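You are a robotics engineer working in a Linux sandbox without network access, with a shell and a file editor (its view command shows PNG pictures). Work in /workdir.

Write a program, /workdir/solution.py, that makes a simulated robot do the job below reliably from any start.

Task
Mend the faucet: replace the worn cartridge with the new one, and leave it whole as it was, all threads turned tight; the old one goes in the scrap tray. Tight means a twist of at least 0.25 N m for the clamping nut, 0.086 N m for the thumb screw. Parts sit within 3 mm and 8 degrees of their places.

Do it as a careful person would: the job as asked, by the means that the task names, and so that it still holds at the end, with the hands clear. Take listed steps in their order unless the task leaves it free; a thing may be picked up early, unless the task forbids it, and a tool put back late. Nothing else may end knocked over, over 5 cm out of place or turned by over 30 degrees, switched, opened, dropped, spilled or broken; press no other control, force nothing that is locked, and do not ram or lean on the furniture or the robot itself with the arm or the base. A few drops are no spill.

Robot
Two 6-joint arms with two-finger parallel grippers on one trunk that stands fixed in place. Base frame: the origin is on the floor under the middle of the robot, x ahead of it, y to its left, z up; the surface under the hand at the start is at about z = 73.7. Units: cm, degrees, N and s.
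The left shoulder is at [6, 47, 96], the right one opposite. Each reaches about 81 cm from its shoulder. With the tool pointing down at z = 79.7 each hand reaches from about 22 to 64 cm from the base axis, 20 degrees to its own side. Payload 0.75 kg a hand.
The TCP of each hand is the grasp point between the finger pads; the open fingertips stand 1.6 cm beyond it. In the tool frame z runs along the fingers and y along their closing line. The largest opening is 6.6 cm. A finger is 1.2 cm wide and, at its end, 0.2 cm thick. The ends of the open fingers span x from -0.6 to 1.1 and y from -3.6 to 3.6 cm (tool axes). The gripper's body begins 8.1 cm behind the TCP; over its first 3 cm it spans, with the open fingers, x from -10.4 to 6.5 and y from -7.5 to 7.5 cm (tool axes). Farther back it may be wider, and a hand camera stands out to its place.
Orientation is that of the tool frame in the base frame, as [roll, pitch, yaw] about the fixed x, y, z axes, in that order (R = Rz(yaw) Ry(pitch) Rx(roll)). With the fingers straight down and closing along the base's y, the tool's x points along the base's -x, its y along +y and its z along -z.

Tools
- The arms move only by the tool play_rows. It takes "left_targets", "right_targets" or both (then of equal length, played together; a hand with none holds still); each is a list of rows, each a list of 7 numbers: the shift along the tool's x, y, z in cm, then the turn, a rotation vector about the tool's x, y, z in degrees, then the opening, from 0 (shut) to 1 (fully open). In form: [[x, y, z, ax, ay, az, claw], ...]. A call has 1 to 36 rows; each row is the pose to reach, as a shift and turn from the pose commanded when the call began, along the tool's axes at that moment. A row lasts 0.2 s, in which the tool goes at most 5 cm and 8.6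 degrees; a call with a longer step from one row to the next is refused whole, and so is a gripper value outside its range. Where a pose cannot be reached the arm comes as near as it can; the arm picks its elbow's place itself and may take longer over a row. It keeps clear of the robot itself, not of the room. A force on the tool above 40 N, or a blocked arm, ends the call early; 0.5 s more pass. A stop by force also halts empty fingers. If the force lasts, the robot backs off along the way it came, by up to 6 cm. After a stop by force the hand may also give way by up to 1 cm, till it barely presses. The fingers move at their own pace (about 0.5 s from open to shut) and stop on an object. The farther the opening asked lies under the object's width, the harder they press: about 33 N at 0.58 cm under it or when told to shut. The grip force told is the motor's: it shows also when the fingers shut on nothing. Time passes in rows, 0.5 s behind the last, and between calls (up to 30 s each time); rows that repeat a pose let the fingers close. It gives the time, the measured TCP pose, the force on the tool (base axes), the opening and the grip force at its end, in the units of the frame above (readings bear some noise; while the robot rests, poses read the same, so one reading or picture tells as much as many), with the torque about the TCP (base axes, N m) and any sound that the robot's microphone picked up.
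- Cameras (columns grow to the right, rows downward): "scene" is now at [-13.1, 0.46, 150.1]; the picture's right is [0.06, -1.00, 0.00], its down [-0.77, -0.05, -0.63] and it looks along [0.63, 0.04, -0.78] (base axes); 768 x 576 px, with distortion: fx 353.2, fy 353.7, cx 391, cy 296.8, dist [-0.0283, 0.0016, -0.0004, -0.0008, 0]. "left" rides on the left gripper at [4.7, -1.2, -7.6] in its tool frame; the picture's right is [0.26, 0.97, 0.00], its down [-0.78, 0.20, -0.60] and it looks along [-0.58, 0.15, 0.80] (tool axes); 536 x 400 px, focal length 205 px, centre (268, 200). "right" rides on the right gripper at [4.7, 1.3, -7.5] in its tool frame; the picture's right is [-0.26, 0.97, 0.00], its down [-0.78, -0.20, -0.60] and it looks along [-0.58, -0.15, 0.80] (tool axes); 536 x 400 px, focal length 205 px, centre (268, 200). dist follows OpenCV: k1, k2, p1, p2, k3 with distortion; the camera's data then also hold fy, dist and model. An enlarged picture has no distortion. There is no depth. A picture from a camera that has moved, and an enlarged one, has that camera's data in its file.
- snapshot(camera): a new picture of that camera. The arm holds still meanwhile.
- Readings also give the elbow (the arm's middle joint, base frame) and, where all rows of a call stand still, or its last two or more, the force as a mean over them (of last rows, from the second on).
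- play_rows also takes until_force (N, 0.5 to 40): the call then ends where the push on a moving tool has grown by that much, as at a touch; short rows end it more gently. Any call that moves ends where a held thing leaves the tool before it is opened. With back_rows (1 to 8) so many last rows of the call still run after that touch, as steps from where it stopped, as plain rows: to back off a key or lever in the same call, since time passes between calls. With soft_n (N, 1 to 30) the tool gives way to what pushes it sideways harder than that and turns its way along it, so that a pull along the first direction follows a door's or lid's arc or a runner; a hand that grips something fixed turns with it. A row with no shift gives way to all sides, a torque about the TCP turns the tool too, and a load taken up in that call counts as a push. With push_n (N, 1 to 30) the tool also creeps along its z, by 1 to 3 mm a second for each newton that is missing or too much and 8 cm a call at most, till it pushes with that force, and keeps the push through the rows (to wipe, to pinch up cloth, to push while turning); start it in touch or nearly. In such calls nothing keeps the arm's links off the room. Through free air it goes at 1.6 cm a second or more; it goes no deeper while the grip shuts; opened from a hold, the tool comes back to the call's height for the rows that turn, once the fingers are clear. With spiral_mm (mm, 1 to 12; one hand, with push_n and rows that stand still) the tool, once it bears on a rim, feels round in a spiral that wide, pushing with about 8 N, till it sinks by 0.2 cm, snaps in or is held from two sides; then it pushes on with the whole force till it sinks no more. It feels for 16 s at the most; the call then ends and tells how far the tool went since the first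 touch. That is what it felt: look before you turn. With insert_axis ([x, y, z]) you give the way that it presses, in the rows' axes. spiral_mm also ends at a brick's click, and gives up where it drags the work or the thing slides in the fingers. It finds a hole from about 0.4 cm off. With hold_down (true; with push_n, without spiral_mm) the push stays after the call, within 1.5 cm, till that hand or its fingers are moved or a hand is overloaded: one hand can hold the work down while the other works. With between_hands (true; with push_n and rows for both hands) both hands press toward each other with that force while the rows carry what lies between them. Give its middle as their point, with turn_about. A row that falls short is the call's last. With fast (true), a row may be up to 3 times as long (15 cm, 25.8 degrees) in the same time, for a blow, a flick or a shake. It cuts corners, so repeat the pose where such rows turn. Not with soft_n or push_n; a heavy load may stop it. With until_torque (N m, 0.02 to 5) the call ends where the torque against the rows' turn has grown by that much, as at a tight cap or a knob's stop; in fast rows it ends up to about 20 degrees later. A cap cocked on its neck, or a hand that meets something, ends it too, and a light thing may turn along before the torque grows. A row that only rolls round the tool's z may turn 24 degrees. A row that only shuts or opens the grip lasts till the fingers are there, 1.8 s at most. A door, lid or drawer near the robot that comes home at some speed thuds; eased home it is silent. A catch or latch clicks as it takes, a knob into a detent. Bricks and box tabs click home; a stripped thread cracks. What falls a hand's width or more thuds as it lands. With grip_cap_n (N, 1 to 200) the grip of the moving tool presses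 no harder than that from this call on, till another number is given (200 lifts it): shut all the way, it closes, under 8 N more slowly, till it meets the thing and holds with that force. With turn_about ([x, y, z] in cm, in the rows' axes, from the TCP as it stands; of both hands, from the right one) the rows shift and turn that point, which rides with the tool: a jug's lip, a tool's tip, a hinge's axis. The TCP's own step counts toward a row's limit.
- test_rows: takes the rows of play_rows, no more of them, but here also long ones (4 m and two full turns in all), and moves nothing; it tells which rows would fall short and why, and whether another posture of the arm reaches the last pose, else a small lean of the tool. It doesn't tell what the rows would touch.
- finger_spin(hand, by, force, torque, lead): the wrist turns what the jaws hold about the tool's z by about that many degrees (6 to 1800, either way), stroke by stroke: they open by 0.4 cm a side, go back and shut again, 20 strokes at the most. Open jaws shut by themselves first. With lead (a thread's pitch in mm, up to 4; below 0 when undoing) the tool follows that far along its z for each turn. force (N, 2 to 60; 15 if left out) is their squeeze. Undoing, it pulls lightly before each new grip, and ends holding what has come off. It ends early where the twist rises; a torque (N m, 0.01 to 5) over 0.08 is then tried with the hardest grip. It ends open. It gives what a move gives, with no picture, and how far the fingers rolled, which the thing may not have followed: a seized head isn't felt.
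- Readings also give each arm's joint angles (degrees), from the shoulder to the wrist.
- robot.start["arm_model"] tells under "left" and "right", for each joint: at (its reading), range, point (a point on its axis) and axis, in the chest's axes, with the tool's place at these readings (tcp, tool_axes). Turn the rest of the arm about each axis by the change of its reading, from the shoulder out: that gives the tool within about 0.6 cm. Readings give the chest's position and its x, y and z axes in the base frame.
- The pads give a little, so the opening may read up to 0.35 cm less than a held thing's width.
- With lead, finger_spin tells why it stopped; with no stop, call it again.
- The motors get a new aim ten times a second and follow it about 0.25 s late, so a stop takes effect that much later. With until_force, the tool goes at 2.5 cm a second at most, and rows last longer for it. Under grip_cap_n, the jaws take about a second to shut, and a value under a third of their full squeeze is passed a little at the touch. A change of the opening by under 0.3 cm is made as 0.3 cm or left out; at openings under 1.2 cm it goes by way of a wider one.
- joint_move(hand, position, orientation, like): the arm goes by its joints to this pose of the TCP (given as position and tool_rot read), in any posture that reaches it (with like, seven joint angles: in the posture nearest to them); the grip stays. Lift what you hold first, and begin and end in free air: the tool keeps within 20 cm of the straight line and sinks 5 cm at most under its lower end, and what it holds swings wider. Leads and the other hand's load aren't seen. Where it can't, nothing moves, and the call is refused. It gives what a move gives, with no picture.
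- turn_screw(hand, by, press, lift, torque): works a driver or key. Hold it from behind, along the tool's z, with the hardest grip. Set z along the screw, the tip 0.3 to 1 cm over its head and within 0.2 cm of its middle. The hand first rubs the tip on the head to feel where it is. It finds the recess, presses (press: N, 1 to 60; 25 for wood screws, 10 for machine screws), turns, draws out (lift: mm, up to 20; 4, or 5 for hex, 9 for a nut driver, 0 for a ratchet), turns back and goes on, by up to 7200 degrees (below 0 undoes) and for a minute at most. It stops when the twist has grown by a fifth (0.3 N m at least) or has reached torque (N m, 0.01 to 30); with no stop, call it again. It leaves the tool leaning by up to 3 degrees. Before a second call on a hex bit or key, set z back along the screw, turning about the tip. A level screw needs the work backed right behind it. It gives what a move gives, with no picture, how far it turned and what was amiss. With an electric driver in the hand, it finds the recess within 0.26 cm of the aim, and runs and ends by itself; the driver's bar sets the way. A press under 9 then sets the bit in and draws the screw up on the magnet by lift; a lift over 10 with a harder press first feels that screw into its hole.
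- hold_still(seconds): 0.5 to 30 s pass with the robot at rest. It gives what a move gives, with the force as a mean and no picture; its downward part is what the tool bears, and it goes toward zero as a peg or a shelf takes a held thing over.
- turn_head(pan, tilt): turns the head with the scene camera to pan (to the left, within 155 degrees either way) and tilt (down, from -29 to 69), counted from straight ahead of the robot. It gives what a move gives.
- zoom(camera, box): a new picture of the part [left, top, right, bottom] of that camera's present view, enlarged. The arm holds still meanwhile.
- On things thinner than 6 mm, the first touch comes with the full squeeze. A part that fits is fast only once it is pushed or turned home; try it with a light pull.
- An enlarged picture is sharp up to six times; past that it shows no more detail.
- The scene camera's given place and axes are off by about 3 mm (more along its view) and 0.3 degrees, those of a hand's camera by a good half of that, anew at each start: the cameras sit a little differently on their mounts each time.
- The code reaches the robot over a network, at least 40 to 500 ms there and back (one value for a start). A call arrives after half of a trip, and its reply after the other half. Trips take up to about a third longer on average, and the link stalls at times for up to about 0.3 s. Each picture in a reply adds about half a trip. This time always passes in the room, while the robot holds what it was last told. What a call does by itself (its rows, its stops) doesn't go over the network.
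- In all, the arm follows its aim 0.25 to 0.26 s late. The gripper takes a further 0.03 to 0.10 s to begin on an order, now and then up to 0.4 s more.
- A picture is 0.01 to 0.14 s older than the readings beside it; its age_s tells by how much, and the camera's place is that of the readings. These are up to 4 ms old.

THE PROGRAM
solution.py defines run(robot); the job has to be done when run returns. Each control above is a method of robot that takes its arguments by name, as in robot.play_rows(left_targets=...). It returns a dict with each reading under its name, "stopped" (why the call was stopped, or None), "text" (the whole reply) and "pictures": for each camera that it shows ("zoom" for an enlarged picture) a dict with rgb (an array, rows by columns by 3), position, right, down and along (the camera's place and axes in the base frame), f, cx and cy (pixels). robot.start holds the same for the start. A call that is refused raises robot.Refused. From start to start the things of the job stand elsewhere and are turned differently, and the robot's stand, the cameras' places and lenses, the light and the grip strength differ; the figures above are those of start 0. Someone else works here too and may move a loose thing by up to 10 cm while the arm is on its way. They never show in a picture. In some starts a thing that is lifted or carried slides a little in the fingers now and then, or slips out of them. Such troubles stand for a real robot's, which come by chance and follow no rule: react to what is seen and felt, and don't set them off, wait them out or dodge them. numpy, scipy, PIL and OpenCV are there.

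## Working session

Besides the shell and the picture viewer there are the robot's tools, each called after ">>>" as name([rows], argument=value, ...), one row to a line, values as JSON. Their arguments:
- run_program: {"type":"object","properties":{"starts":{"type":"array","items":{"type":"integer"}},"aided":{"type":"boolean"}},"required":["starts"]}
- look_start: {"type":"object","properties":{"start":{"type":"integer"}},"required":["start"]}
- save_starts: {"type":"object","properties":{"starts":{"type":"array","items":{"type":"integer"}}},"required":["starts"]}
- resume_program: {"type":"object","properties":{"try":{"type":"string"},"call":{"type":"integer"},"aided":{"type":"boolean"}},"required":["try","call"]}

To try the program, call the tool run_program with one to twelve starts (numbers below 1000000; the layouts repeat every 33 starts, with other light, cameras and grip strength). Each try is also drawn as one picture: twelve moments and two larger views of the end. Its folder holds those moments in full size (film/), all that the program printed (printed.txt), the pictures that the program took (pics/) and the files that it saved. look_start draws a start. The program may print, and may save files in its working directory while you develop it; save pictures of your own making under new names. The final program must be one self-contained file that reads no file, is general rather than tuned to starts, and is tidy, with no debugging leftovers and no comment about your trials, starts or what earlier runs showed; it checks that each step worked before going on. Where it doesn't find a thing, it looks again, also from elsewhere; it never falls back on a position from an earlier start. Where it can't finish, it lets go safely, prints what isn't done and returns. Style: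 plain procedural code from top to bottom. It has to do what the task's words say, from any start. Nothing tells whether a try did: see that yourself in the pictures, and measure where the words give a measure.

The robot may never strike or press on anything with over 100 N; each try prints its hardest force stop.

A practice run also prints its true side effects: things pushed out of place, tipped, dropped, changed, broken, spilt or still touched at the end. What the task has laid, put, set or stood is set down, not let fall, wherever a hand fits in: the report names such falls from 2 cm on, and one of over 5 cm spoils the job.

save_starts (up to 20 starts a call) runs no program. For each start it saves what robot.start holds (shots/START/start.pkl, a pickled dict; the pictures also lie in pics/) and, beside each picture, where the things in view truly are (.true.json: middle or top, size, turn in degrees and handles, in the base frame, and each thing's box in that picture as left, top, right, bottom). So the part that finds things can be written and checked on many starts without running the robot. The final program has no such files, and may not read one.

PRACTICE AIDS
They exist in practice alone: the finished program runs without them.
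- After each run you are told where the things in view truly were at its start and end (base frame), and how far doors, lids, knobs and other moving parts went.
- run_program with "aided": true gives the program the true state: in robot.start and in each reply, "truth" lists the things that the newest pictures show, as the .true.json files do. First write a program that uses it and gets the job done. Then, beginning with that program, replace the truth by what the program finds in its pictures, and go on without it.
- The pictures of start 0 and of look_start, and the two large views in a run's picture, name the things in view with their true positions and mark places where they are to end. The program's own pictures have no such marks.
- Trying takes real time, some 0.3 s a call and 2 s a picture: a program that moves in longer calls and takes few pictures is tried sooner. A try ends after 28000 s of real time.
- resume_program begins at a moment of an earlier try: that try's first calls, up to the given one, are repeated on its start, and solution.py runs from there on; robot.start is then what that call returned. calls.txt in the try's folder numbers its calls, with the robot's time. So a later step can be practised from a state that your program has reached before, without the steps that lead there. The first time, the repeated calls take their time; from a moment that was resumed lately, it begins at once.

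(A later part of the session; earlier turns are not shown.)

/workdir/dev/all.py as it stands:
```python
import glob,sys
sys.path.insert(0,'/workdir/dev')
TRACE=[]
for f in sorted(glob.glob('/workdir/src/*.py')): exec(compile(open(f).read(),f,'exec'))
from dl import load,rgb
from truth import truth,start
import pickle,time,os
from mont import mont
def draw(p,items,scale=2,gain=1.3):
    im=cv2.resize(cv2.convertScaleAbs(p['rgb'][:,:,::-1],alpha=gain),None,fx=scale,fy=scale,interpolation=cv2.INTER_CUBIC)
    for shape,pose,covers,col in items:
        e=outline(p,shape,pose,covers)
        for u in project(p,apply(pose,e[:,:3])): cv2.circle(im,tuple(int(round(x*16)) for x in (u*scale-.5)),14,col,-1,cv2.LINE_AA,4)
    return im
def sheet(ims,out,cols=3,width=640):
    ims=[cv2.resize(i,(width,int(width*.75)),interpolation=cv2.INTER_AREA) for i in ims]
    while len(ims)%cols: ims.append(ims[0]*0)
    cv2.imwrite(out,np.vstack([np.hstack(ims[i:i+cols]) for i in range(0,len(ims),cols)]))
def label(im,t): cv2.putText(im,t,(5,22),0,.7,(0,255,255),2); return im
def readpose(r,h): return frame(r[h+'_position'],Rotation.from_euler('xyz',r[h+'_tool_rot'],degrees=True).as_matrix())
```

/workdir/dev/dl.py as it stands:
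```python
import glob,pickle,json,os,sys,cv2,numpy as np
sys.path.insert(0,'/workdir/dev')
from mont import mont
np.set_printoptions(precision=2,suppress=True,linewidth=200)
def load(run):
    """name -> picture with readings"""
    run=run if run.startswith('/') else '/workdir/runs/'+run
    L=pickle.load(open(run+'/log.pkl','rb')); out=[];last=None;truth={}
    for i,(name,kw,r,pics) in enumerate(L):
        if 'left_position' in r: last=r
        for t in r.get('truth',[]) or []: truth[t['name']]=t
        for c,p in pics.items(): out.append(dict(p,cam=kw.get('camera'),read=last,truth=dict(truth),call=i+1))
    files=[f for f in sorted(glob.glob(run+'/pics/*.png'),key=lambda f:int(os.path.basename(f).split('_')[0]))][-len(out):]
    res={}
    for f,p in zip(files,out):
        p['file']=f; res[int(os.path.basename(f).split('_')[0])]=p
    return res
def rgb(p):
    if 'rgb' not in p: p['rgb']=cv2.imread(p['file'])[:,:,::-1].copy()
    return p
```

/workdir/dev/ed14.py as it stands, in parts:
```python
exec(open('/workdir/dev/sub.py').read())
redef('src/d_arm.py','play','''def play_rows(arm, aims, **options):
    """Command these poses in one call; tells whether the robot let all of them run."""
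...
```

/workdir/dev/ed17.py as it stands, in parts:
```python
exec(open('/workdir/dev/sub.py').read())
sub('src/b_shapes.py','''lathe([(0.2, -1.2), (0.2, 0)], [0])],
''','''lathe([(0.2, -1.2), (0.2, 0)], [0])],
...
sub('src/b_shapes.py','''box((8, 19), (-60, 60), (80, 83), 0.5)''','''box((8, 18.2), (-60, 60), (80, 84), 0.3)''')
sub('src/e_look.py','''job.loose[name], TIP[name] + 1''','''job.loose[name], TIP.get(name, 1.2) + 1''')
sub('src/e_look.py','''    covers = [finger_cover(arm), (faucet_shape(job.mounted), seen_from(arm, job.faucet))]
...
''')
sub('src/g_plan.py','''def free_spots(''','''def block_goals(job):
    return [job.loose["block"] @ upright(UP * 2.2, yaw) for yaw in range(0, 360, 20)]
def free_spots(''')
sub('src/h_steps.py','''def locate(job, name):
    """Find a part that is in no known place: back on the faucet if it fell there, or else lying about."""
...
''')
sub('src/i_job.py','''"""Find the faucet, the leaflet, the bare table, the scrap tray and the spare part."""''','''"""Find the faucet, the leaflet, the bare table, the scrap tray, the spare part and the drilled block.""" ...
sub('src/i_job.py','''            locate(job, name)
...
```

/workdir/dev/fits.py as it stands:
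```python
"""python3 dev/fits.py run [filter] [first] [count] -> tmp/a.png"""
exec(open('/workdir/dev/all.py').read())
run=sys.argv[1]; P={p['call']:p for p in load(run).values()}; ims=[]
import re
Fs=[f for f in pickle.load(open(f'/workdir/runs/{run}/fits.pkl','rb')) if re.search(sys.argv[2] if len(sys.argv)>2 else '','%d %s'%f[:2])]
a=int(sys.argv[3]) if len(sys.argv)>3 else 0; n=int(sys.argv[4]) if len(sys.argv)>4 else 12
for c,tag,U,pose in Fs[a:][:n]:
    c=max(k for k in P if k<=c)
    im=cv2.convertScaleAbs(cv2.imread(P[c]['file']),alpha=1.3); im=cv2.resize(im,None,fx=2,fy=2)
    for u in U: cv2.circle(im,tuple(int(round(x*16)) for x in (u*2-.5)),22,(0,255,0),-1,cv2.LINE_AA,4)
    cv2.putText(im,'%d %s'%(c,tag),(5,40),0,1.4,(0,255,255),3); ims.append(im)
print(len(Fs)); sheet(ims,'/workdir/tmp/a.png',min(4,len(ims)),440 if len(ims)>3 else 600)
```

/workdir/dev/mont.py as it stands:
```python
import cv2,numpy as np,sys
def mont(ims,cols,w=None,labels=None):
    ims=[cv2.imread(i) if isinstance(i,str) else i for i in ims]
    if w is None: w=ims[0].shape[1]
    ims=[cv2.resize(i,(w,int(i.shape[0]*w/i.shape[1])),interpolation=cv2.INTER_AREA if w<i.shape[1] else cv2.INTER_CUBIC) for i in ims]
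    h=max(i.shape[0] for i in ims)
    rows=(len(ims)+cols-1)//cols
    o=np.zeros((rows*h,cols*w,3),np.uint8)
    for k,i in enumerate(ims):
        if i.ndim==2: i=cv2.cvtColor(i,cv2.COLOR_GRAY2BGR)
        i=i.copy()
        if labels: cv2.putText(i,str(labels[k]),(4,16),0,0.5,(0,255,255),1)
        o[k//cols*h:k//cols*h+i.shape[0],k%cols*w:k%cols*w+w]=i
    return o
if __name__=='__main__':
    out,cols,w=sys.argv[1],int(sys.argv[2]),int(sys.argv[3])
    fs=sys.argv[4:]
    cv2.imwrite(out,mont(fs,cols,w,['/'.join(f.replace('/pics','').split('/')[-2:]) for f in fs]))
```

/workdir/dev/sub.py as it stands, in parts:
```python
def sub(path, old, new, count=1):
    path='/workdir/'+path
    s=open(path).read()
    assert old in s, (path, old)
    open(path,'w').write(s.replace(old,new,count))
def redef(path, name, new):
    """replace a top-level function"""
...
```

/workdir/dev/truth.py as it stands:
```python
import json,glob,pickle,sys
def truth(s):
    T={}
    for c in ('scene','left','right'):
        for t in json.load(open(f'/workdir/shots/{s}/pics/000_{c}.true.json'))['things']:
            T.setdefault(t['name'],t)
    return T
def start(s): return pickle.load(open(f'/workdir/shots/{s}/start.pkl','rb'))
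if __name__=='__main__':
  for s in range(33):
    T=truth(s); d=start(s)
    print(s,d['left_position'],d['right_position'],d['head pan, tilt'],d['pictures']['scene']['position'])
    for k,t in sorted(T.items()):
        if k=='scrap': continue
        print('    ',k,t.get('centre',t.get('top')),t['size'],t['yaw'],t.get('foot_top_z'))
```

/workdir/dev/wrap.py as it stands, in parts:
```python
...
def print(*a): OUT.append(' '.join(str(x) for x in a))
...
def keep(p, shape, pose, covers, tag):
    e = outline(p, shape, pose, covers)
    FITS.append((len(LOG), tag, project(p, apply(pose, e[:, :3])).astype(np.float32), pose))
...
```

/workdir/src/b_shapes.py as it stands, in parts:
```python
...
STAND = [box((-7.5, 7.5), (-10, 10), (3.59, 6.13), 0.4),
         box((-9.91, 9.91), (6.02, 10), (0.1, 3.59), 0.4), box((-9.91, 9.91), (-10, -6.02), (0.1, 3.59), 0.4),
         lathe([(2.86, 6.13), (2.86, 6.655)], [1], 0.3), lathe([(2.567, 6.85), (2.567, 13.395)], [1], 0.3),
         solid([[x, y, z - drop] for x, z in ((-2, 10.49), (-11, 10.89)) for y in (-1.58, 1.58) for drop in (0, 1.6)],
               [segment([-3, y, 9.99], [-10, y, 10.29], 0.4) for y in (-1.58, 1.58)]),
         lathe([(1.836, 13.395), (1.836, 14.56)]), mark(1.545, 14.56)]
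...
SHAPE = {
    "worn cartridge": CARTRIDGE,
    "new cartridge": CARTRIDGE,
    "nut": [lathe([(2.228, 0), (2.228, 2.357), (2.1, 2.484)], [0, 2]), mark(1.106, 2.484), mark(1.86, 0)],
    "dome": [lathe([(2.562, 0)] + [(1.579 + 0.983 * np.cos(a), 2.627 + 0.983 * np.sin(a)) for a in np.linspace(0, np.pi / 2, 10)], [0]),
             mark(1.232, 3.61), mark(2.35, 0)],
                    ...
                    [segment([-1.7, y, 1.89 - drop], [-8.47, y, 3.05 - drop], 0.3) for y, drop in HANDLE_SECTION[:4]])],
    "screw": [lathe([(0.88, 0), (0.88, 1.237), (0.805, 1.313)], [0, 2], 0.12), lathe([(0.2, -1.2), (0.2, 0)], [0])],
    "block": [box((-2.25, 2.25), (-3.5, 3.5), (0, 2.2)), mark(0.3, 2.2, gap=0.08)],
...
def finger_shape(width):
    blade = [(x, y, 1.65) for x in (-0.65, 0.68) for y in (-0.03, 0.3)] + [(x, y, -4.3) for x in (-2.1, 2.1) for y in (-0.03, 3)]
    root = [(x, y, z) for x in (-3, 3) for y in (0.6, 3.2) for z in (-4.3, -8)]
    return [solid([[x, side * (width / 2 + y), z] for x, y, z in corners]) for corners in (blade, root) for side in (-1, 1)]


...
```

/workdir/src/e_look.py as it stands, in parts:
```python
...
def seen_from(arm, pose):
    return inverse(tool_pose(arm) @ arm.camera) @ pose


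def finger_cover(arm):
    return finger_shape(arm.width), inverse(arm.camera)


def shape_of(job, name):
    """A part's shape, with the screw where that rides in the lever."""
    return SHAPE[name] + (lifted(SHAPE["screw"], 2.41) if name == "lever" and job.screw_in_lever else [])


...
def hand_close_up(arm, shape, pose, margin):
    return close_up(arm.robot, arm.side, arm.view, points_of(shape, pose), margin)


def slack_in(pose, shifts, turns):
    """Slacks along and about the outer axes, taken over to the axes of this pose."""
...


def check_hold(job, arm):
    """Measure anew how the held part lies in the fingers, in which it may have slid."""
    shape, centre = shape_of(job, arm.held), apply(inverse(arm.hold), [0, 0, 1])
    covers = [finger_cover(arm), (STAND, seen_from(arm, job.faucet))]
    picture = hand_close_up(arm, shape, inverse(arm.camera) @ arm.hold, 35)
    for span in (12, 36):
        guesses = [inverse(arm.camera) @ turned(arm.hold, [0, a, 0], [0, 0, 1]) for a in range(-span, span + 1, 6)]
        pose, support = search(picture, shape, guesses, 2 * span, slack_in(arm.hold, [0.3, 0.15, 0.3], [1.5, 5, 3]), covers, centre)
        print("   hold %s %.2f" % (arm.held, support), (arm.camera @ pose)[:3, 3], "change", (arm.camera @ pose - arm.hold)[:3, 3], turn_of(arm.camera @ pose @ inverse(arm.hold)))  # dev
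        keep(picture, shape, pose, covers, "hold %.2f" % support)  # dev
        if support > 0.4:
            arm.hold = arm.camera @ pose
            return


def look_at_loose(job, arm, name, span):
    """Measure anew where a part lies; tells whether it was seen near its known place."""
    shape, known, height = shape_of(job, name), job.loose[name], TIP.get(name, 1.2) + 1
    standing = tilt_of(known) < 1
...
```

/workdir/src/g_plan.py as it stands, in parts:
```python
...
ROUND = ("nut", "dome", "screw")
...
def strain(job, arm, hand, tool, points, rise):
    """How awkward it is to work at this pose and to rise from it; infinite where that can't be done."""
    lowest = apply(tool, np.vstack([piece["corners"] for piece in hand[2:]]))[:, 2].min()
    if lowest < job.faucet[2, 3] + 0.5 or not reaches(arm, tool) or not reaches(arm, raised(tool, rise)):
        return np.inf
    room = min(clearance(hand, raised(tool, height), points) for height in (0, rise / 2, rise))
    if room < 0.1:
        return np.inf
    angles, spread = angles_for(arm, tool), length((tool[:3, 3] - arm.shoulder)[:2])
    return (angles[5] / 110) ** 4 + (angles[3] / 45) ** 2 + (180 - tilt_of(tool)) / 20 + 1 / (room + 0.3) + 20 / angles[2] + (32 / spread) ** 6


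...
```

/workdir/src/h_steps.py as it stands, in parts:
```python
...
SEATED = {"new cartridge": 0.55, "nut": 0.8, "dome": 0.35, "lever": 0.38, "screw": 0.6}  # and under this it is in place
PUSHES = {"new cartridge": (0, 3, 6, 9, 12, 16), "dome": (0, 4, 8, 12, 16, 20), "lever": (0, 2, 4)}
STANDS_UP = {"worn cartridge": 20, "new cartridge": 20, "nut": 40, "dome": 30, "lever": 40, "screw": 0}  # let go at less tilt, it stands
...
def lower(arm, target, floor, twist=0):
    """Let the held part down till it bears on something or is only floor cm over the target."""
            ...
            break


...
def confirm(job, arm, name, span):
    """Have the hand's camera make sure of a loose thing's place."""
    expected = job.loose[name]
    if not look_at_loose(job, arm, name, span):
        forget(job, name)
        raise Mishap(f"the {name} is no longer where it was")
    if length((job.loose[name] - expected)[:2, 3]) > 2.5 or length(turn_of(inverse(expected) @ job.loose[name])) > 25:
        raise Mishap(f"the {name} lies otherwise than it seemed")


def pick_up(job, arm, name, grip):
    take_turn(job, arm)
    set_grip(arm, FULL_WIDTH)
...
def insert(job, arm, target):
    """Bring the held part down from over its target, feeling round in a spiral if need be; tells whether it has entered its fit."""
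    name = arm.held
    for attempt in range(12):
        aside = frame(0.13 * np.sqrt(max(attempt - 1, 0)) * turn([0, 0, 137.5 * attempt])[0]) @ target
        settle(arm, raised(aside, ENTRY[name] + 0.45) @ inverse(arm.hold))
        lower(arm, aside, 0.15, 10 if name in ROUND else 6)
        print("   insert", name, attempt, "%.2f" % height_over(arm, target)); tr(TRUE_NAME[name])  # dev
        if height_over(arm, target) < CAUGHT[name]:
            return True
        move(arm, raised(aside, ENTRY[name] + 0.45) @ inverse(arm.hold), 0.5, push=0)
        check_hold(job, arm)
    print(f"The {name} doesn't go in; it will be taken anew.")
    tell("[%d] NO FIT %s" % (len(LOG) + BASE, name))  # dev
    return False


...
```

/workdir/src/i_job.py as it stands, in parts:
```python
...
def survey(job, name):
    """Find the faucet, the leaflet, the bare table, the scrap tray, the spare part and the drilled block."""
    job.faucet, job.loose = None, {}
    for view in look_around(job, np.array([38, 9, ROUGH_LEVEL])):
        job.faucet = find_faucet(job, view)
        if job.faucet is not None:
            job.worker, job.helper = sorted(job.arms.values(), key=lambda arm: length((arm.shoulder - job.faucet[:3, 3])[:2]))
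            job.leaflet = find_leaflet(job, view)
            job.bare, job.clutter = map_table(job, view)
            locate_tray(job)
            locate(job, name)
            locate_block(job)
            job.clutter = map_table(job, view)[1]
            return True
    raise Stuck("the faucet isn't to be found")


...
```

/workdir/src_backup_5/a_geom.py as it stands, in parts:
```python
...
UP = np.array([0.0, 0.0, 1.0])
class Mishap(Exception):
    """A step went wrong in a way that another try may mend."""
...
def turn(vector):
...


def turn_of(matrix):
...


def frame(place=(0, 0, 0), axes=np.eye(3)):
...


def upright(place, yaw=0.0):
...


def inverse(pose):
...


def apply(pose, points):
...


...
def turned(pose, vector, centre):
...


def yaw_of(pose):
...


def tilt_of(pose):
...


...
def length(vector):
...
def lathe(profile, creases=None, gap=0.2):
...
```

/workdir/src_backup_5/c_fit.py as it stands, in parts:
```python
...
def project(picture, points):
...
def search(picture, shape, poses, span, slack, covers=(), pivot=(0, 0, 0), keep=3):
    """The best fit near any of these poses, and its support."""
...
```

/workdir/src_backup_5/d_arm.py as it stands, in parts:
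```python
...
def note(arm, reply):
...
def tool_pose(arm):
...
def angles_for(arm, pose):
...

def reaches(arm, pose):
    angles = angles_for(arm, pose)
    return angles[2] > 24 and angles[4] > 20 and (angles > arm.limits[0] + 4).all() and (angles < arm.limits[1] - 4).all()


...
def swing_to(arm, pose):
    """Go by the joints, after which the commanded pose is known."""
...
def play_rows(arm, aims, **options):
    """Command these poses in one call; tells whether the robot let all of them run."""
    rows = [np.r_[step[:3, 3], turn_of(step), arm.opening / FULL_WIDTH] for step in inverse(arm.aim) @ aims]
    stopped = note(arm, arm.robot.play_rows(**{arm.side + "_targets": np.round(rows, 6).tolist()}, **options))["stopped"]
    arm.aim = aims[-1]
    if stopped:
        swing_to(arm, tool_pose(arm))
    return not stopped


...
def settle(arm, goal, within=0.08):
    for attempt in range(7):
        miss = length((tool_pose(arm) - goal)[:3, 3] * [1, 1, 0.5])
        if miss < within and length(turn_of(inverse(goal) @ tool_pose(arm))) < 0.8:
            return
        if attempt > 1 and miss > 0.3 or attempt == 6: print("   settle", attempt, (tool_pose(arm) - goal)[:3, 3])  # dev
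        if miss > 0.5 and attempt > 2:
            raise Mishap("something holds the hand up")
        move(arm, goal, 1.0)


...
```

```bash
cd /workdir && python3 -c "
import json,glob
f=sorted(glob.glob('shots/0/pics/*.true.json'))[-1]
d=json.load(open(f))
for t in (d if isinstance(d,list) else d.get('things',d)): print(t)
" | cut -c1-330; grep -h "hold screw" runs/048_start{42,39,4,48,24}/dev.txt | head -50
```

```text
{'name': 'new cartridge', 'centre': [24.6, 6.8, 77.0], 'size': [3.6, 3.0, 6.6], 'yaw': -55.0, 'tilt': 0, 'foot_top_z': [73.7, 80.3], 'box': [368, 360, 382, 382]}
{'name': 'faucet lever', 'centre': [35.5, 14.4, 92.4], 'size': [3.8, 10.4, 3.1], 'yaw': -96.0, 'tilt': 0, 'foot_top_z': [90.8, 94.0], 'box': [331, 267, 355, 303]}
{'name': 'dome shroud', 'centre': [38.8, 14.0, 88.8], 'size': [5.0, 5.0, 3.5], 'yaw': -96.0, 'tilt': 0, 'foot_top_z': [87.1, 90.6], 'box': [335, 277, 359, 300]}
{'name': 'thumb screw', 'centre': [38.8, 14.0, 93.4], 'size': [1.8, 1.8, 2.5], 'yaw': -96.0, 'tilt': 0, 'foot_top_z': [92.1, 94.6], 'box': [341, 266, 349, 276]}
{'name': 'scrap', 'top': [33.6, -10.4, 74.1], 'size': [12.4, 9.4], 'yaw': 138.0}
{'name': 'scrap tray', 'centre': [33.6, -10.4, 75.1], 'size': [13.0, 10.0, 2.8], 'yaw': 138.0, 'tilt': 0, 'foot_top_z': [73.7, 76.5], 'box': [416, 315, 479, 374]}
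{'name': 'leaflet', 'centre': [58.4, -4.1, 86.9], 'size': [42.0, 19.3, 26.5], 'yaw': -107.0, 'tilt': 0, 'foot_top_z': [73.7, 100.2], 'box': [345, 168, 511, 317]}
{'name': 'drilled block', 'centre': [26.0, 35.5, 74.8], 'size': [7.0, 4.5, 2.2], 'yaw': -96.0, 'tilt': 0, 'foot_top_z': [73.7, 75.9], 'box': [237, 349, 275, 374]}
   hold screw 0.58 [-0.08  0.03  2.12] change [ 0.01 -0.    0.12] [-0.7  -0.77  0.05]
   hold screw 0.63 [-0.09  0.04  2.12] change [-0.01  0.01  0.  ] [-0.36 -0.44 -0.  ]
   hold screw 0.60 [-0.12  0.05  2.04] change [-0.1   0.06  0.11] [-1.28 -1.03 -0.01]
   hold screw 0.60 [-0.08  0.05  2.02] change [ 0.04  0.01 -0.02] [-0.27  0.99  0.1 ]
   hold screw 0.58 [ 0.24 -0.04  1.94] change [ 0.2  -0.03 -0.15] [ 0.1   3.67 -0.08]
   hold screw 0.64 [-0.01  0.06  2.23] change [-0.25  0.1   0.29] [-1.59 -4.6   0.05]
   hold screw 0.66 [-0.02  0.02  1.98] change [-0.08 -0.01  0.07] [-0.3  -1.65  0.08]
   hold screw 0.62 [0.01 0.04 1.94] change [ 0.03  0.02 -0.03] [-0.98  0.46 -0.09]
   hold screw 0.64 [-0.15  0.04  2.12] change [-0.08  0.06  0.13] [-0.89 -0.59 -0.01]
   hold screw 0.60 [-0.19  0.07  2.12] change [-0.05  0.03  0.  ] [-0.7  -0.36 -0.  ]
   hold screw 0.50 [ 0.02 -0.    2.1 ] change [-0.05 -0.12 -0.04] [ 0.26 -1.54  0.18]
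   hold screw 0.60 [-0.02  0.06  2.22] change [-0.04  0.07  0.12] [-1.77  0.6  -0.03]
   hold screw 0.63 [ 0.16 -0.    1.94] change [ 0.06  0.02 -0.01] [-0.12  1.17 -0.09]
   hold screw 0.60 [0.04 0.05 2.04] change [-0.12  0.05  0.1 ] [-1.17 -2.91  0.03]
   hold screw 0.65 [-0.12  0.03  1.94] change [-0.04  0.12  0.03] [-0.73 -1.24 -0.29]
   hold screw 0.64 [-0.13  0.05  2.01] change [-0.01  0.01  0.07] [ 0.04  0.66 -0.01]
   hold screw 0.68 [0.15 0.05 2.35] change [-0.11  0.07  0.15] [-0.79 -1.44  0.03]
   hold screw 0.76 [0.16 0.04 2.32] change [ 0.02 -0.01 -0.03] [0.37 0.17 0.06]
   hold screw 0.60 [0.08 0.05 2.36] change [-0.17 -0.    0.21] [-0.6  -0.77  0.3 ]
   hold screw 0.55 [0.1  0.06 2.35] change [ 0.02  0.01 -0.02] [-0.52  0.5   0.08]
   hold screw 0.67 [0.04 0.06 2.28] change [-0.18  0.09 -0.22] [-0.71 -1.38 -0.09]
   hold screw 0.68 [0.06 0.04 2.35] change [ 0.02 -0.02  0.07] [ 0.41 -0.43 -0.05]
   hold screw 0.65 [0.07 0.03 2.38] change [-0.14  0.    0.18] [-0.29 -1.51  0.14]
   hold screw 0.51 [0.23 0.02 2.19] change [ 0.16 -0.01 -0.2 ] [-0.99  2.74  0.11]
   hold screw 0.59 [0.15 0.05 2.2 ] change [-0.06  0.12  0.07] [-0.35 -1.24 -0.33]
   hold screw 0.70 [0.15 0.04 2.21] change [ 0.   -0.    0.01] [-0.2  -0.55 -0.06]
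   hold screw 0.66 [0.06 0.05 2.36] change [-0.15 -0.    0.19] [-0.76 -1.52  0.32]
   hold screw 0.55 [0.07 0.05 2.35] change [ 0.01  0.   -0.01] [-0.16  0.18 -0.06]
   hold screw 0.68 [0.08 0.05 2.08] change [-0.11  0.06  0.14] [-0.28 -1.67 -0.06]
   hold screw 0.77 [0.1  0.04 2.16] change [ 0.03 -0.01  0.08] [0.04 0.09 0.11]
   hold screw 0.64 [0.06 0.04 2.35] change [-0.19  0.14  0.22] [-0.27 -1.67 -0.28]
   hold screw 0.53 [0.08 0.07 2.35] change [ 0.01  0.03 -0.  ] [-1.18  0.37  0.1 ]
   hold screw 0.77 [0.38 0.04 2.5 ] change [-0.23  0.04  0.25] [-0.17 -1.56  0.16]
   hold screw 0.71 [0.37 0.05 2.51] change [-0.    0.    0.01] [-0.05  0.06  0.02]
   hold screw 0.66 [0.6  0.04 2.46] change [-0.07  0.04  0.28] [-0.06 -0.98 -0.07]
   hold screw 0.72 [0.6  0.04 2.48] change [-0.01  0.    0.02] [ 0.12  0.03 -0.08]
   hold screw 0.72 [0.53 0.02 2.51] change [-0.19  0.03  0.35] [-0.09 -1.54  0.21]
   hold screw 0.64 [0.54 0.02 2.5 ] change [ 0.01 -0.   -0.01] [ 0.1   0.12 -0.07]
   hold screw 0.69 [0.59 0.03 2.5 ] change [-0.18  0.03  0.27] [-0.19 -1.15  0.05]
   hold screw 0.62 [0.58 0.06 2.53] change [-0.01  0.03  0.03] [-0.72  0.2   0.48]
   hold screw 0.70 [0.54 0.02 2.52] change [-0.24  0.06  0.31] [ 0.01 -4.5  -0.05]
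   hold screw 0.66 [0.55 0.03 2.52] change [ 0.    0.01 -0.  ] [-0.25  0.21  0.09]
   hold screw 0.67 [0.46 0.02 2.52] change [-0.15  0.07  0.33] [-0.17 -0.88 -0.17]
   hold screw 0.69 [0.45 0.03 2.55] change [-0.02  0.01  0.04] [-0.25 -0.21 -0.02]
   hold screw 0.73 [0.57 0.03 2.35] change [-0.18  0.03  0.28] [-0.05 -1.69  0.16]
   hold screw 0.67 [0.58 0.03 2.35] change [ 0.01 -0.    0.  ] [0.12 0.45 0.03]
   hold screw 0.68 [0.59 0.03 2.47] change [-0.24 -0.05  0.32] [-0.01 -1.24  0.48]
   hold screw 0.67 [0.57 0.05 2.51] change [-0.01  0.02  0.04] [-0.59  0.05  0.35]
   hold screw 0.79 [0.51 0.07 2.18] change [-0.09 -0.01  0.17] [-0.13 -1.42  0.27]
   hold screw 0.62 [0.51 0.07 2.17] change [ 0.01 -0.   -0.01] [ 0.05  0.09 -0.04]
```

```bash
cd /workdir && python3 dev/fits.py 048_start42 hold 0 6
```

```text
16
```

View /workdir/tmp/a.png

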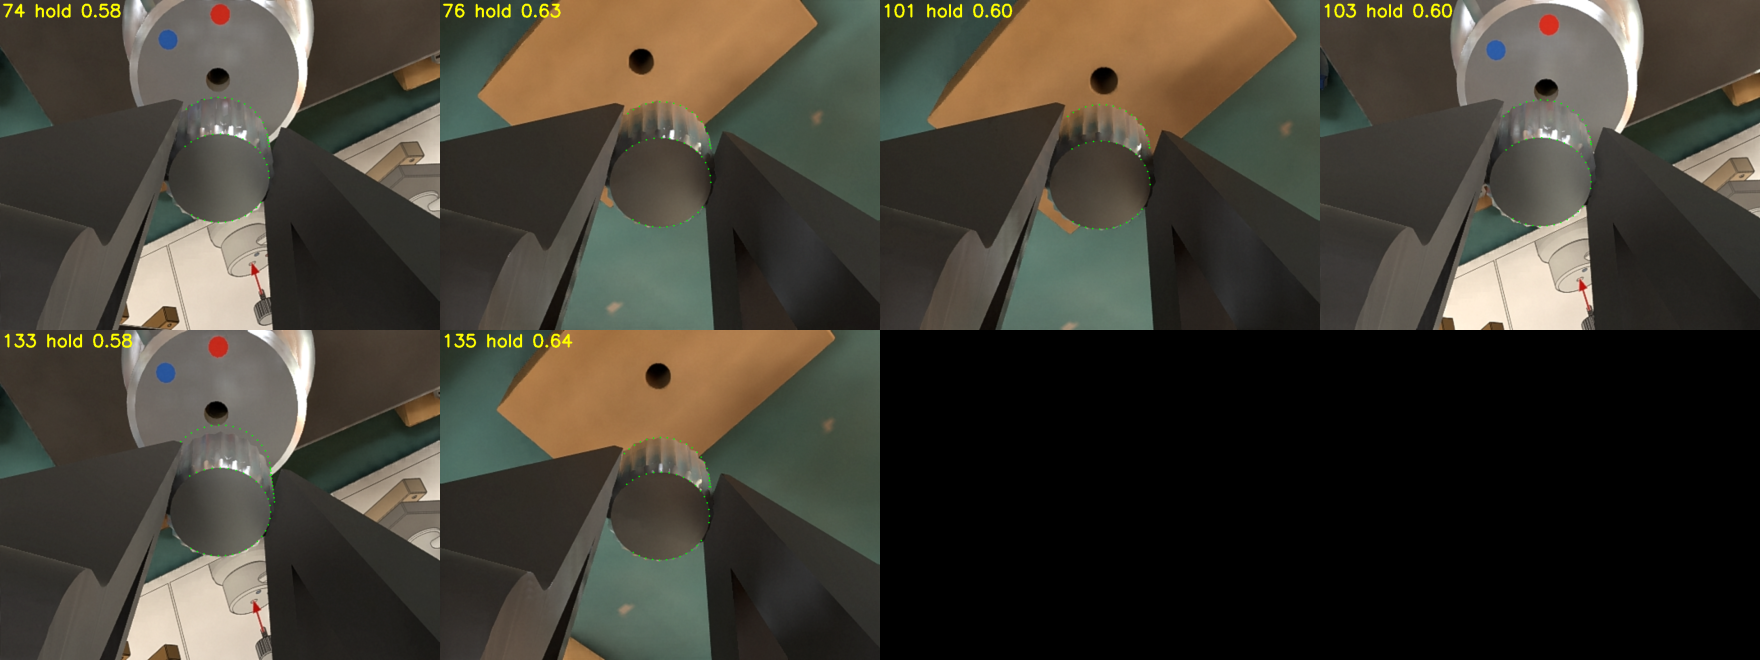

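```bash
cd /workdir && cat > dev/c9.py <<'E'
exec(open('/workdir/dev/all.py').read())
import re
np.set_printoptions(precision=2,suppress=True,linewidth=200)
data=[]
for run in ['048_start42','048_start39','048_start4','048_start48','048_start24','048_start26','048_start28']:
    P={p['call']:p for p in load(run).values()}
    Fs=[f for f in pickle.load(open(f'runs/{run}/fits.pkl','rb')) if f[1].startswith('hold')]
    L=[l for l in open(f'runs/{run}/dev.txt')]
    log=pickle.load(open(f'runs/{run}/log.pkl','rb'))
    ck=pickle.load(open(f'runs/{run}/check.pkl','rb'))
    fresh=False;k=0
    for l in L:
        if 'grasp screw' in l: fresh=True
        if l.startswith('   hold screw'):
            c,tag,U,pose=Fs[k];k+=1
            v=[np.array(x.split(),float) for x in re.findall(r'\[([^\]]*)\]',l)]
            p=P[max(q for q in P if q<=c)]; side=log[c-1][1]['camera']
            later=[q for q in ck if q>=c]
            job=pickle.loads(ck[min(later) if later else max(ck)]); arm=job.arms[side]
            H=arm.camera@pose
            if fresh: prior=frame(H[:3,3]-v[1],turn(v[2]).T@H[:3,:3]); n=0
            n+=1; fresh=False
            if n<=2:
                p=dict(p); p['rgb']=rgb(p)['rgb'] if isinstance(rgb(p),dict) else rgb(p)
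                data.append((run,c,p,arm.camera,prior,log[c-2][2].get(side+'_grip_width',1.65)))
pickle.dump(data,open('tmp/screwholds.pkl','wb'));print(len(data))
E
python3 dev/c9.py
cat > dev/c10.py <<'E'
exec(open('/workdir/dev/all.py').read())
np.set_printoptions(precision=2,suppress=True,linewidth=200)
data=pickle.load(open('tmp/screwholds.pkl','rb'))
for ro,rt,h1,h2 in [(0.88,0.805,1.237,1.313),(0.86,0.785,1.237,1.313),(0.85,0.785,1.23,1.3),(0.87,0.785,1.23,1.3),(0.84,0.78,1.23,1.3),(0.85,0.77,1.23,1.3)]:
    shape=[lathe([(ro,0),(ro,h1),(rt,h2)],[0,2],0.12),lathe([(0.2,-1.2),(0.2,0)],[0])]
    R=[]
    for run,c,p,cam,prior,w in data:
        covers=[(finger_shape(w),inverse(cam))]; centre=apply(inverse(prior),[0,0,1])
        pose,s=search(p,shape,[inverse(cam)@prior],24,slack_in(prior,[0.3,0.15,0.3],[1.5,5,3]),covers,centre)
        H=cam@pose
        R.append([s,*(apply(H,UP*1.3)-apply(prior,UP*1.3)),*turn_of(H@inverse(prior)),*(inverse(prior)@H@[0,0,-1.2,1])[:2]])
    R=np.array(R); print(ro,rt,h2,'med',np.median(R,axis=0),'sd',R.std(axis=0), 'tip', np.percentile(np.linalg.norm(R[:,-2:],axis=1),[50,90,100]))
E
python3 dev/c10.py
```

```text
92
0.88 0.805 1.313 med [ 0.65 -0.07  0.02  0.13 -0.32 -1.24 -0.01  0.15 -0.04] sd [0.08 0.07 0.06 0.12 0.58 0.91 0.31 0.14 0.09] tip [0.17 0.37 0.46]
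0.86 0.785 1.313 med [ 0.62  0.    0.01 -0.01 -0.49 -1.71 -0.05  0.07 -0.01] sd [0.08 0.08 0.06 0.13 0.7  1.03 0.32 0.12 0.08] tip [0.11 0.31 0.38]
0.85 0.785 1.3 med [ 0.62  0.03  0.   -0.05 -0.66 -1.28 -0.07  0.05  0.02] sd [0.07 0.07 0.06 0.12 0.77 0.95 0.46 0.09 0.09] tip [0.1  0.23 0.5 ]
0.87 0.785 1.3 med [ 0.64 -0.    0.01 -0.01 -0.48 -1.79 -0.02  0.09 -0.01] sd [0.08 0.08 0.06 0.13 0.68 1.16 0.33 0.11 0.08] tip [0.11 0.3  0.38]
0.84 0.78 1.3 med [ 0.6   0.05 -0.01 -0.1  -0.64 -1.21 -0.06  0.02  0.03] sd [0.07 0.08 0.06 0.12 0.83 1.16 0.44 0.09 0.09] tip [0.11 0.2  0.48]
0.85 0.77 1.3 med [ 0.61  0.07 -0.   -0.13 -0.71 -2.03 -0.08  0.03  0.03] sd [0.08 0.09 0.07 0.14 0.73 1.41 0.32 0.1  0.09] tip [0.1  0.23 0.48]
```

```bash
cd /workdir && cat dev/sub.py && cat > dev/ed18.py <<'E'
exec(open('/workdir/dev/sub.py').read())
sub('src/b_shapes.py','lathe([(0.88, 0), (0.88, 1.237), (0.805, 1.313)], [0, 2], 0.12)','lathe([(0.86, 0), (0.86, 1.23), (0.79, 1.3)], [0, 2], 0.12)')
# A
sub('src/d_arm.py','''    stopped = note(arm, arm.robot.play_rows(**{arm.side + "_targets": np.round(rows, 6).tolist()}, **options))["stopped"]
    arm.aim = aims[-1]
    if stopped:
        swing_to(arm, tool_pose(arm))
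    return not stopped
''','''    reply = note(arm, arm.robot.play_rows(**{arm.side + "_targets": np.round(rows, 6).tolist()}, **options))
    arm.aim = aims[-1]
    if reply["stopped"] or "out of reach" in reply["text"]:
        swing_to(arm, tool_pose(arm))
    return not reply["stopped"]
''')
sub('src/d_arm.py','''        if miss > 0.5 and attempt > 2:
''','''        if miss > 0.5 and attempt > 2:
            swing_to(arm, tool_pose(arm))
''')
sub('src/d_arm.py','''def reaches(arm, pose):
    angles = angles_for(arm, pose)
    return angles[2] > 24 and angles[4] > 20 and (angles > arm.limits[0] + 4).all() and (angles < arm.limits[1] - 4).all()
''','''def spread(arm, pose):
    return length((pose[:3, 3] - arm.shoulder)[:2])


def reaches(arm, pose):
    angles = angles_for(arm, pose)
    within_limits = (angles > arm.limits[0] + 4).all() and (angles < arm.limits[1] - 4).all()
    return within_limits and angles[2] > 24 and angles[4] > 20 and spread(arm, pose) > 12
''')
# B
sub('src/g_plan.py','''    angles, spread = angles_for(arm, tool), length((tool[:3, 3] - arm.shoulder)[:2])
    return (angles[5] / 110) ** 4 + (angles[3] / 45) ** 2 + (180 - tilt_of(tool)) / 20 + 1 / (room + 0.3) + 20 / angles[2] + (32 / spread) ** 6
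''','''    angles, cramp = angles_for(arm, tool), (32 / max(spread(arm, tool), 23)) ** 6
    return (angles[5] / 110) ** 4 + (angles[3] / 45) ** 2 + (180 - tilt_of(tool)) / 20 + 1 / (room + 0.3) + 20 / angles[2] + cramp
''')
sub('src/i_job.py','key=lambda arm: length((arm.shoulder - job.faucet[:3, 3])[:2]))','key=lambda arm: spread(arm, job.faucet))')
# F
redef('src/e_look.py','check_hold','''def check_hold(job, arm):
    """Measure anew how the held part lies in the fingers; a slide is believed where it fits the picture clearly better."""
    shape, known, best = shape_of(job, arm.held), arm.hold, 0.32
    covers = [finger_cover(arm), (STAND, seen_from(arm, job.faucet))]
    picture = hand_close_up(arm, shape, inverse(arm.camera) @ known, 35)
    for span in (0, 12, 36) if arm.held == "screw" else (12, 36):
        guesses = [inverse(arm.camera) @ turned(known, [0, a, 0], UP) for a in range(-span, span + 1, 6)]
        slack = slack_in(known, [0.3, 0.15, 0.3], [1.5, 5, 3]) if span else slack_in(known, [0.3, 0.15, 0.07], [0.3, 0.3, 0.3])
        pose, support = search(picture, shape, guesses, max(2 * span, 24), slack, covers, apply(inverse(known), UP))
        print("   hold %s %d %.2f" % (arm.held, span, support), (arm.camera @ pose)[:3, 3], "change", (arm.camera @ pose - known)[:3, 3], turn_of(arm.camera @ pose @ inverse(known)))  # dev
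        keep(picture, shape, pose, covers, "hold %d %.2f" % (span, support))  # dev
        if support > best + 0.08:
            arm.hold, best = arm.camera @ pose, support
        if span and best > 0.4:
            break
    if tilt_of(inverse(known) @ arm.hold) > 12:
        raise Mishap(f"the {arm.held} has swung round in the fingers")
''')
# D
sub('src/h_steps.py','''        raise Mishap(f"the {name} lies otherwise than it seemed")
''','''        raise Mishap(f"the {name} lies otherwise than it seemed")
    if name == "screw" and tilt_of(expected) < 30 and "block" in job.loose and length((expected - job.loose["block"])[:2, 3]) < 2:
        confirm(job, arm, "block", span)
        job.loose[name] = upright(apply(job.loose["block"], UP * 2.2), yaw_of(expected))
''')
sub('src/h_steps.py','''    """Have the hand's camera make sure of a loose thing's place."""''','''    """Have the hand's camera make sure of a loose thing's place; that of the screw in the block is told best by the block."""''')
# E
sub('src/h_steps.py','''        lower(arm, aside, 0.15, 10 if name in ROUND else 6)
''','''        lower(arm, aside, 0.15, WIGGLE[name])
        if name == "screw":
            check_hold(job, arm)
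''')
sub('src/h_steps.py','''PUSHES = {''','''WIGGLE = {"new cartridge": 6, "nut": 10, "dome": 10, "lever": 6, "screw": 0}
PUSHES = {''')
E
python3 dev/ed18.py
cat > dev/c11.py <<'E'
exec(open('/workdir/dev/all.py').read())
np.set_printoptions(precision=2,suppress=True,linewidth=200)
data=pickle.load(open('tmp/screwholds.pkl','rb'))
shape=SHAPE['screw']
for slide_ in (0,0.3,0.6):
    R=[]
    for run,c,p,cam,prior,w in data:
        true=prior; known=prior@frame(UP*slide_)
        covers=[(finger_shape(w),inverse(cam))]; r=[]
        for span in (0,12):
            guesses = [inverse(cam) @ turned(known, [0, a, 0], UP) for a in range(-span, span + 1, 6)]
            slack = slack_in(known, [0.3, 0.15, 0.3], [1.5, 5, 3]) if span else slack_in(known, [0.3, 0.15, 0.07], [0.3, 0.3, 0.3])
            pose, s = search(p, shape, guesses, 24, slack, covers, apply(inverse(known), UP))
            r.append([s,length((inverse(true)@cam@pose@[0,0,-1.2,1])[:2])])
        R.append([*r[0],*r[1],r[1][1] if r[1][0]>max(r[0][0] if r[0][0]>0.4 else 0,0.32)+0.08 else r[0][1]])
    R=np.array(R); print('slide',slide_,'support diff',np.percentile(R[:,2]-R[:,0],[0,10,50,90,97,100]),'tight s',np.percentile(R[:,0],[0,10,50]))
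    for k,n in ((1,'tight'),(3,'wide'),(4,'chosen')): print('  ',n,np.percentile(R[:,k],[50,90,100]))
E
python3 dev/c11.py
```

```text
def sub(path, old, new, count=1):
    path='/workdir/'+path
    s=open(path).read()
    assert old in s, (path, old)
    open(path,'w').write(s.replace(old,new,count))
def redef(path, name, new):
    """replace a top-level function"""
    import re
    path='/workdir/'+path
    s=open(path).read()
    m=re.search(r'^def %s\(.*?(?=^\S|\Z)'%name, s, re.S|re.M)
    assert m, name
    tail='\n\n' if m.end()<len(s) else ''
    open(path,'w').write(s[:m.start()]+(new.strip('\n')+'\n'+tail if new else '')+s[m.end():])
slide 0 support diff [-0.01  0.02  0.09  0.15  0.2   0.26] tight s [0.31 0.46 0.54]
   tight [0.08 0.17 0.34]
   wide [0.11 0.3  0.52]
   chosen [0.09 0.27 0.52]
slide 0.3 support diff [-0.02  0.03  0.11  0.18  0.22  0.24] tight s [0.27 0.44 0.52]
   tight [0.16 0.25 0.36]
   wide [0.12 0.29 0.42]
   chosen [0.12 0.29 0.42]
slide 0.6 support diff [0.   0.06 0.15 0.34 0.42 0.45] tight s [0.13 0.16 0.42]
   tight [0.31 0.38 0.48]
   wide [0.12 0.31 0.58]
   chosen [0.12 0.36 0.47]
```

```bash
cd /workdir && cat > dev/c12.py <<'E'
exec(open('/workdir/dev/all.py').read())
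np.set_printoptions(precision=2,suppress=True,linewidth=200)
data=pickle.load(open('tmp/screwholds.pkl','rb'))
shape=SHAPE['screw']; ims=[]
for run,c,p,cam,known,w in data[1::8]:
    covers=[(finger_shape(w),inverse(cam))]
    pose, s = search(p, shape, [inverse(cam)@known], 24, slack_in(known, [0.3, 0.15, 0.07], [0.3, 0.3, 0.3]), covers, apply(inverse(known), UP))
    im=draw(p,[(shape,pose,covers,(0,255,0))],3,1.6)
    u=(project(p,apply(pose,UP*0.7))*3).astype(int)
    im=np.pad(im,((400,400),(400,400),(0,0)))[u[1]+400-255:u[1]+400+255,u[0]+400-340:u[0]+400+340].copy()
    ims.append(label(im,'%s %d %.2f'%(run[4:],c,s)))
sheet(ims,'tmp/a.png',4,480)
E
python3 dev/c12.py
```

```text
(no output)
```

View /workdir/tmp/a.png

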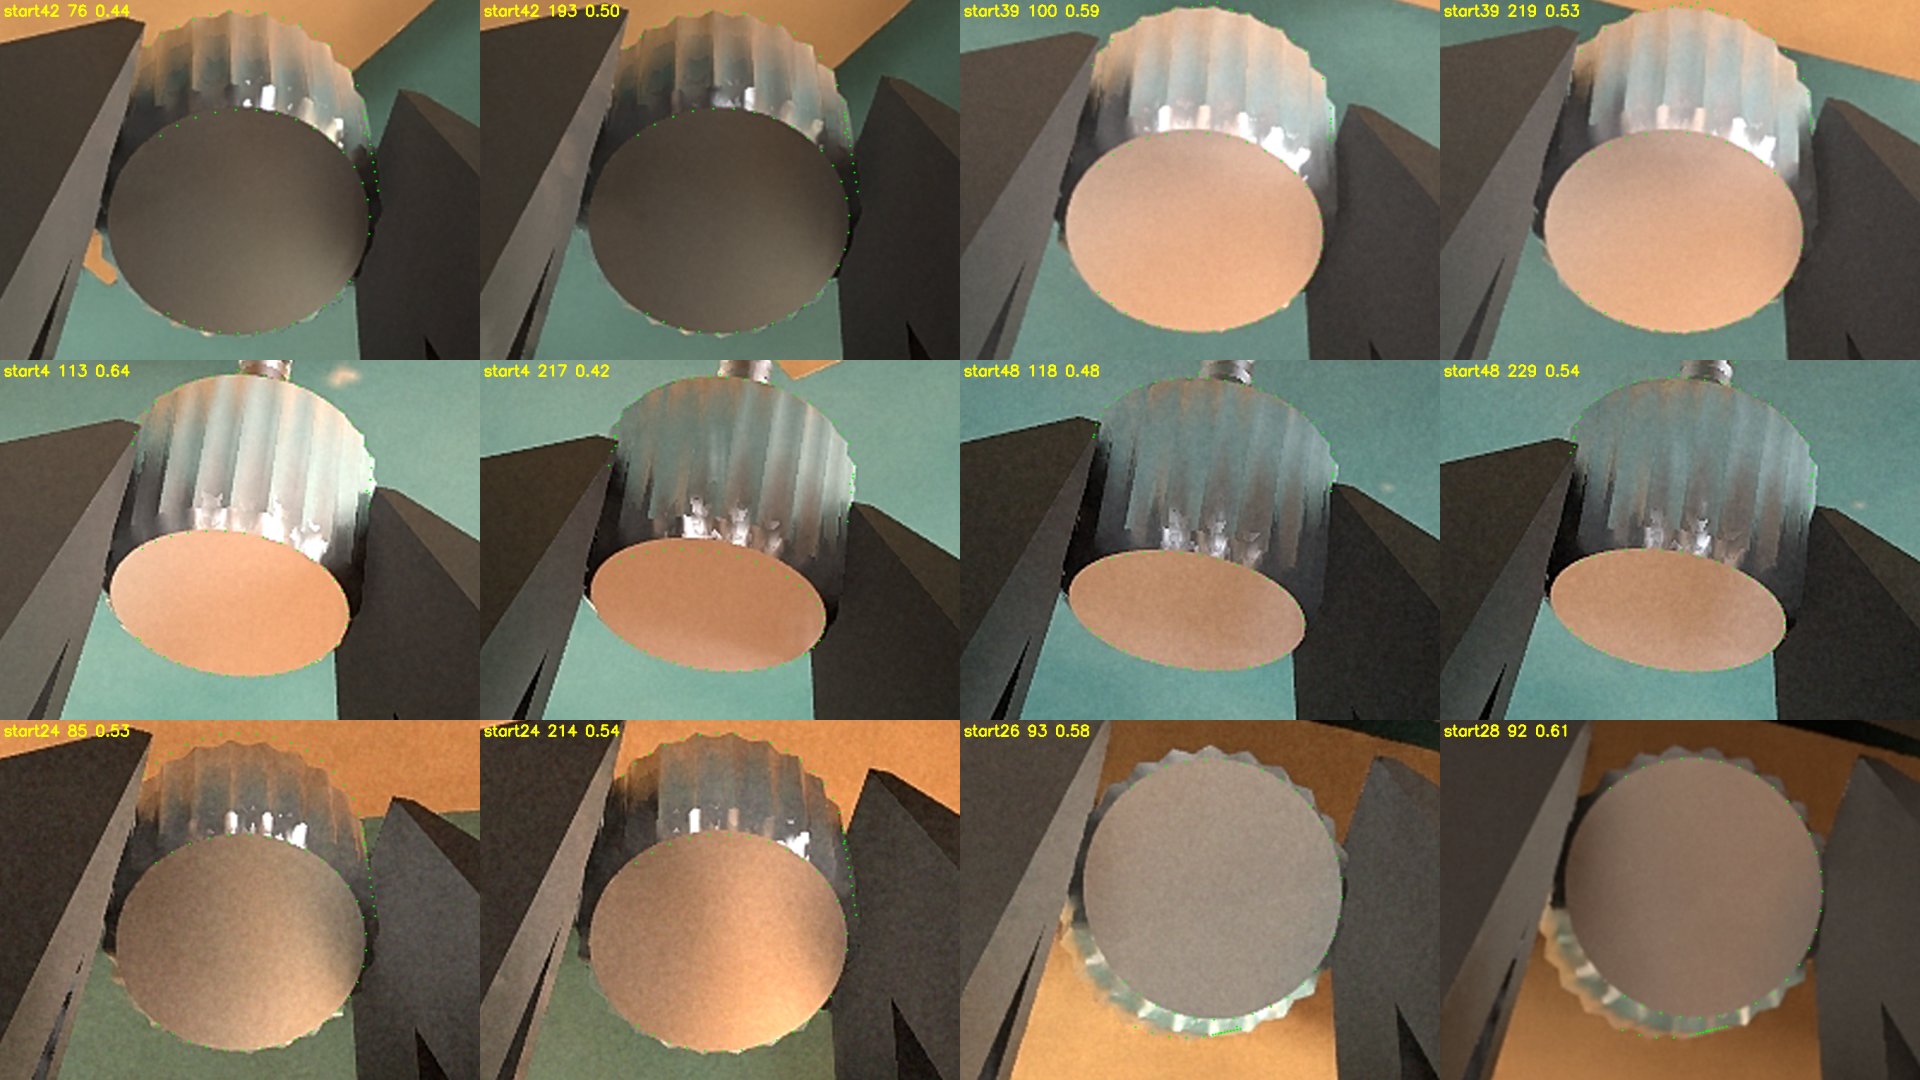

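```bash
cd /workdir && cat > dev/c10.py <<'E'
exec(open('/workdir/dev/all.py').read())
np.set_printoptions(precision=3,suppress=True,linewidth=200)
data=pickle.load(open('tmp/screwholds.pkl','rb'))
for ro,rt,z0,h2 in [(ro,rt,z0,1.3) for ro in (0.84,0.87) for rt in (0.785,0.8) for z0 in (0,0.04,0.08,0.12)]:
    shape=[lathe([(ro,z0),(ro,h2-0.1),(rt,h2)],[0,2],0.12),lathe([(0.2,-1.2),(0.2,0)],[0])]
    R=[]
    for run,c,p,cam,prior,w in data:
        covers=[(finger_shape(w),inverse(cam))]; centre=apply(inverse(prior),[0,0,1])
        pose,s0=search(p,shape,[inverse(cam)@prior],24,slack_in(prior,[0.3,0.15,0.3],[.3,.3,.3]),covers,centre)
        pose,s=search(p,shape,[inverse(cam)@prior],24,slack_in(prior,[0.3,0.15,0.3],[1.5,5,3]),covers,centre)
        H=cam@pose
        R.append([s0,s,*(apply(H,UP*1.3)-apply(prior,UP*1.3)),*turn_of(H@inverse(prior)),*(inverse(prior)@H@[0,0,-1.2,1])[:2]])
    R=np.array(R); print(ro,rt,z0,R[:,:2].mean(axis=0),'med',np.median(R[:,2:],axis=0).round(2), 'tip', np.percentile(np.linalg.norm(R[:,-2:],axis=1),[50,90,100]).round(2))
E
python3 dev/c10.py
```

```text
0.84 0.785 0 [0.55  0.605] med [ 0.04 -0.01 -0.08 -0.47 -0.99 -0.07  0.02  0.02] tip [0.1  0.18 0.46]
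0.84 0.785 0.04 [0.576 0.605] med [ 0.07 -0.02 -0.13 -0.54 -0.31 -0.07 -0.04  0.04] tip [0.1  0.18 0.47]
0.84 0.785 0.08 [0.581 0.608] med [ 0.1  -0.03 -0.18 -0.61  0.31 -0.06 -0.1   0.06] tip [0.16 0.28 0.43]
0.84 0.785 0.12 [0.543 0.59 ] med [ 0.13 -0.04 -0.24 -0.62  0.89 -0.07 -0.15  0.08] tip [0.21 0.34 0.47]
0.84 0.8 0 [0.574 0.603] med [ 0.   -0.   -0.01 -0.31 -0.19 -0.05  0.02  0.01] tip [0.1  0.18 0.49]
0.84 0.8 0.04 [0.559 0.59 ] med [ 0.03 -0.02 -0.06 -0.31  0.47 -0.01 -0.04  0.03] tip [0.1  0.17 0.44]
0.84 0.8 0.08 [0.519 0.575] med [ 0.06 -0.03 -0.13 -0.3   1.16  0.02 -0.1   0.06] tip [0.16 0.25 0.43]
0.84 0.8 0.12 [0.487 0.549] med [ 0.1  -0.04 -0.17 -0.57  1.73  0.01 -0.13  0.08] tip [0.2  0.34 0.5 ]
0.87 0.785 0 [0.548 0.634] med [-0.    0.01 -0.01 -0.44 -1.73 -0.02  0.08 -0.  ] tip [0.11 0.3  0.37]
0.87 0.785 0.04 [0.584 0.652] med [ 0.02 -0.   -0.06 -0.47 -1.1  -0.01  0.04  0.01] tip [0.07 0.16 0.52]
0.87 0.785 0.08 [0.617 0.661] med [ 0.05 -0.02 -0.1  -0.36 -0.55 -0.03 -0.02  0.02] tip [0.07 0.15 0.5 ]
0.87 0.785 0.12 [0.623 0.65 ] med [ 0.08 -0.02 -0.16 -0.26 -0.07 -0.05 -0.07  0.03] tip [0.11 0.21 0.5 ]
0.87 0.8 0 [0.575 0.631] med [-0.04  0.02  0.06 -0.53 -1.02 -0.02  0.1  -0.01] tip [0.12 0.29 0.38]
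0.87 0.8 0.04 [0.61  0.639] med [-0.01 -0.    0.01 -0.31 -0.34 -0.05  0.05  0.  ] tip [0.08 0.16 0.34]
0.87 0.8 0.08 [0.609 0.638] med [ 0.02 -0.01 -0.05 -0.38  0.22 -0.02 -0.01  0.03] tip [0.07 0.15 0.38]
0.87 0.8 0.12 [0.578 0.619] med [ 0.04 -0.02 -0.09 -0.31  0.71 -0.01 -0.06  0.04] tip [0.11 0.21 0.43]
```

```bash
cd /workdir && python3 - <<'E'
exec(open('/workdir/dev/sub.py').read())
sub('src/b_shapes.py','[(0.86, 0), (0.86, 1.23), (0.79, 1.3)]','[(0.88, 0.07), (0.88, 1.21), (0.798, 1.3)]')
E
python3 dev/c11.py
```

```text
slide 0 support diff [-0.01  0.    0.04  0.08  0.16  0.25] tight s [0.29 0.53 0.63]
   tight [0.06 0.14 0.33]
   wide [0.06 0.18 0.46]
   chosen [0.06 0.14 0.39]
slide 0.3 support diff [0.   0.03 0.11 0.17 0.23 0.3 ] tight s [0.32 0.46 0.55]
   tight [0.14 0.22 0.37]
   wide [0.07 0.17 0.35]
   chosen [0.07 0.17 0.35]
slide 0.6 support diff [-0.04  0.06  0.15  0.28  0.48  0.5 ] tight s [0.11 0.15 0.4 ]
   tight [0.31 0.39 0.46]
   wide [0.13 0.32 0.63]
   chosen [0.13 0.39 0.5 ]
```

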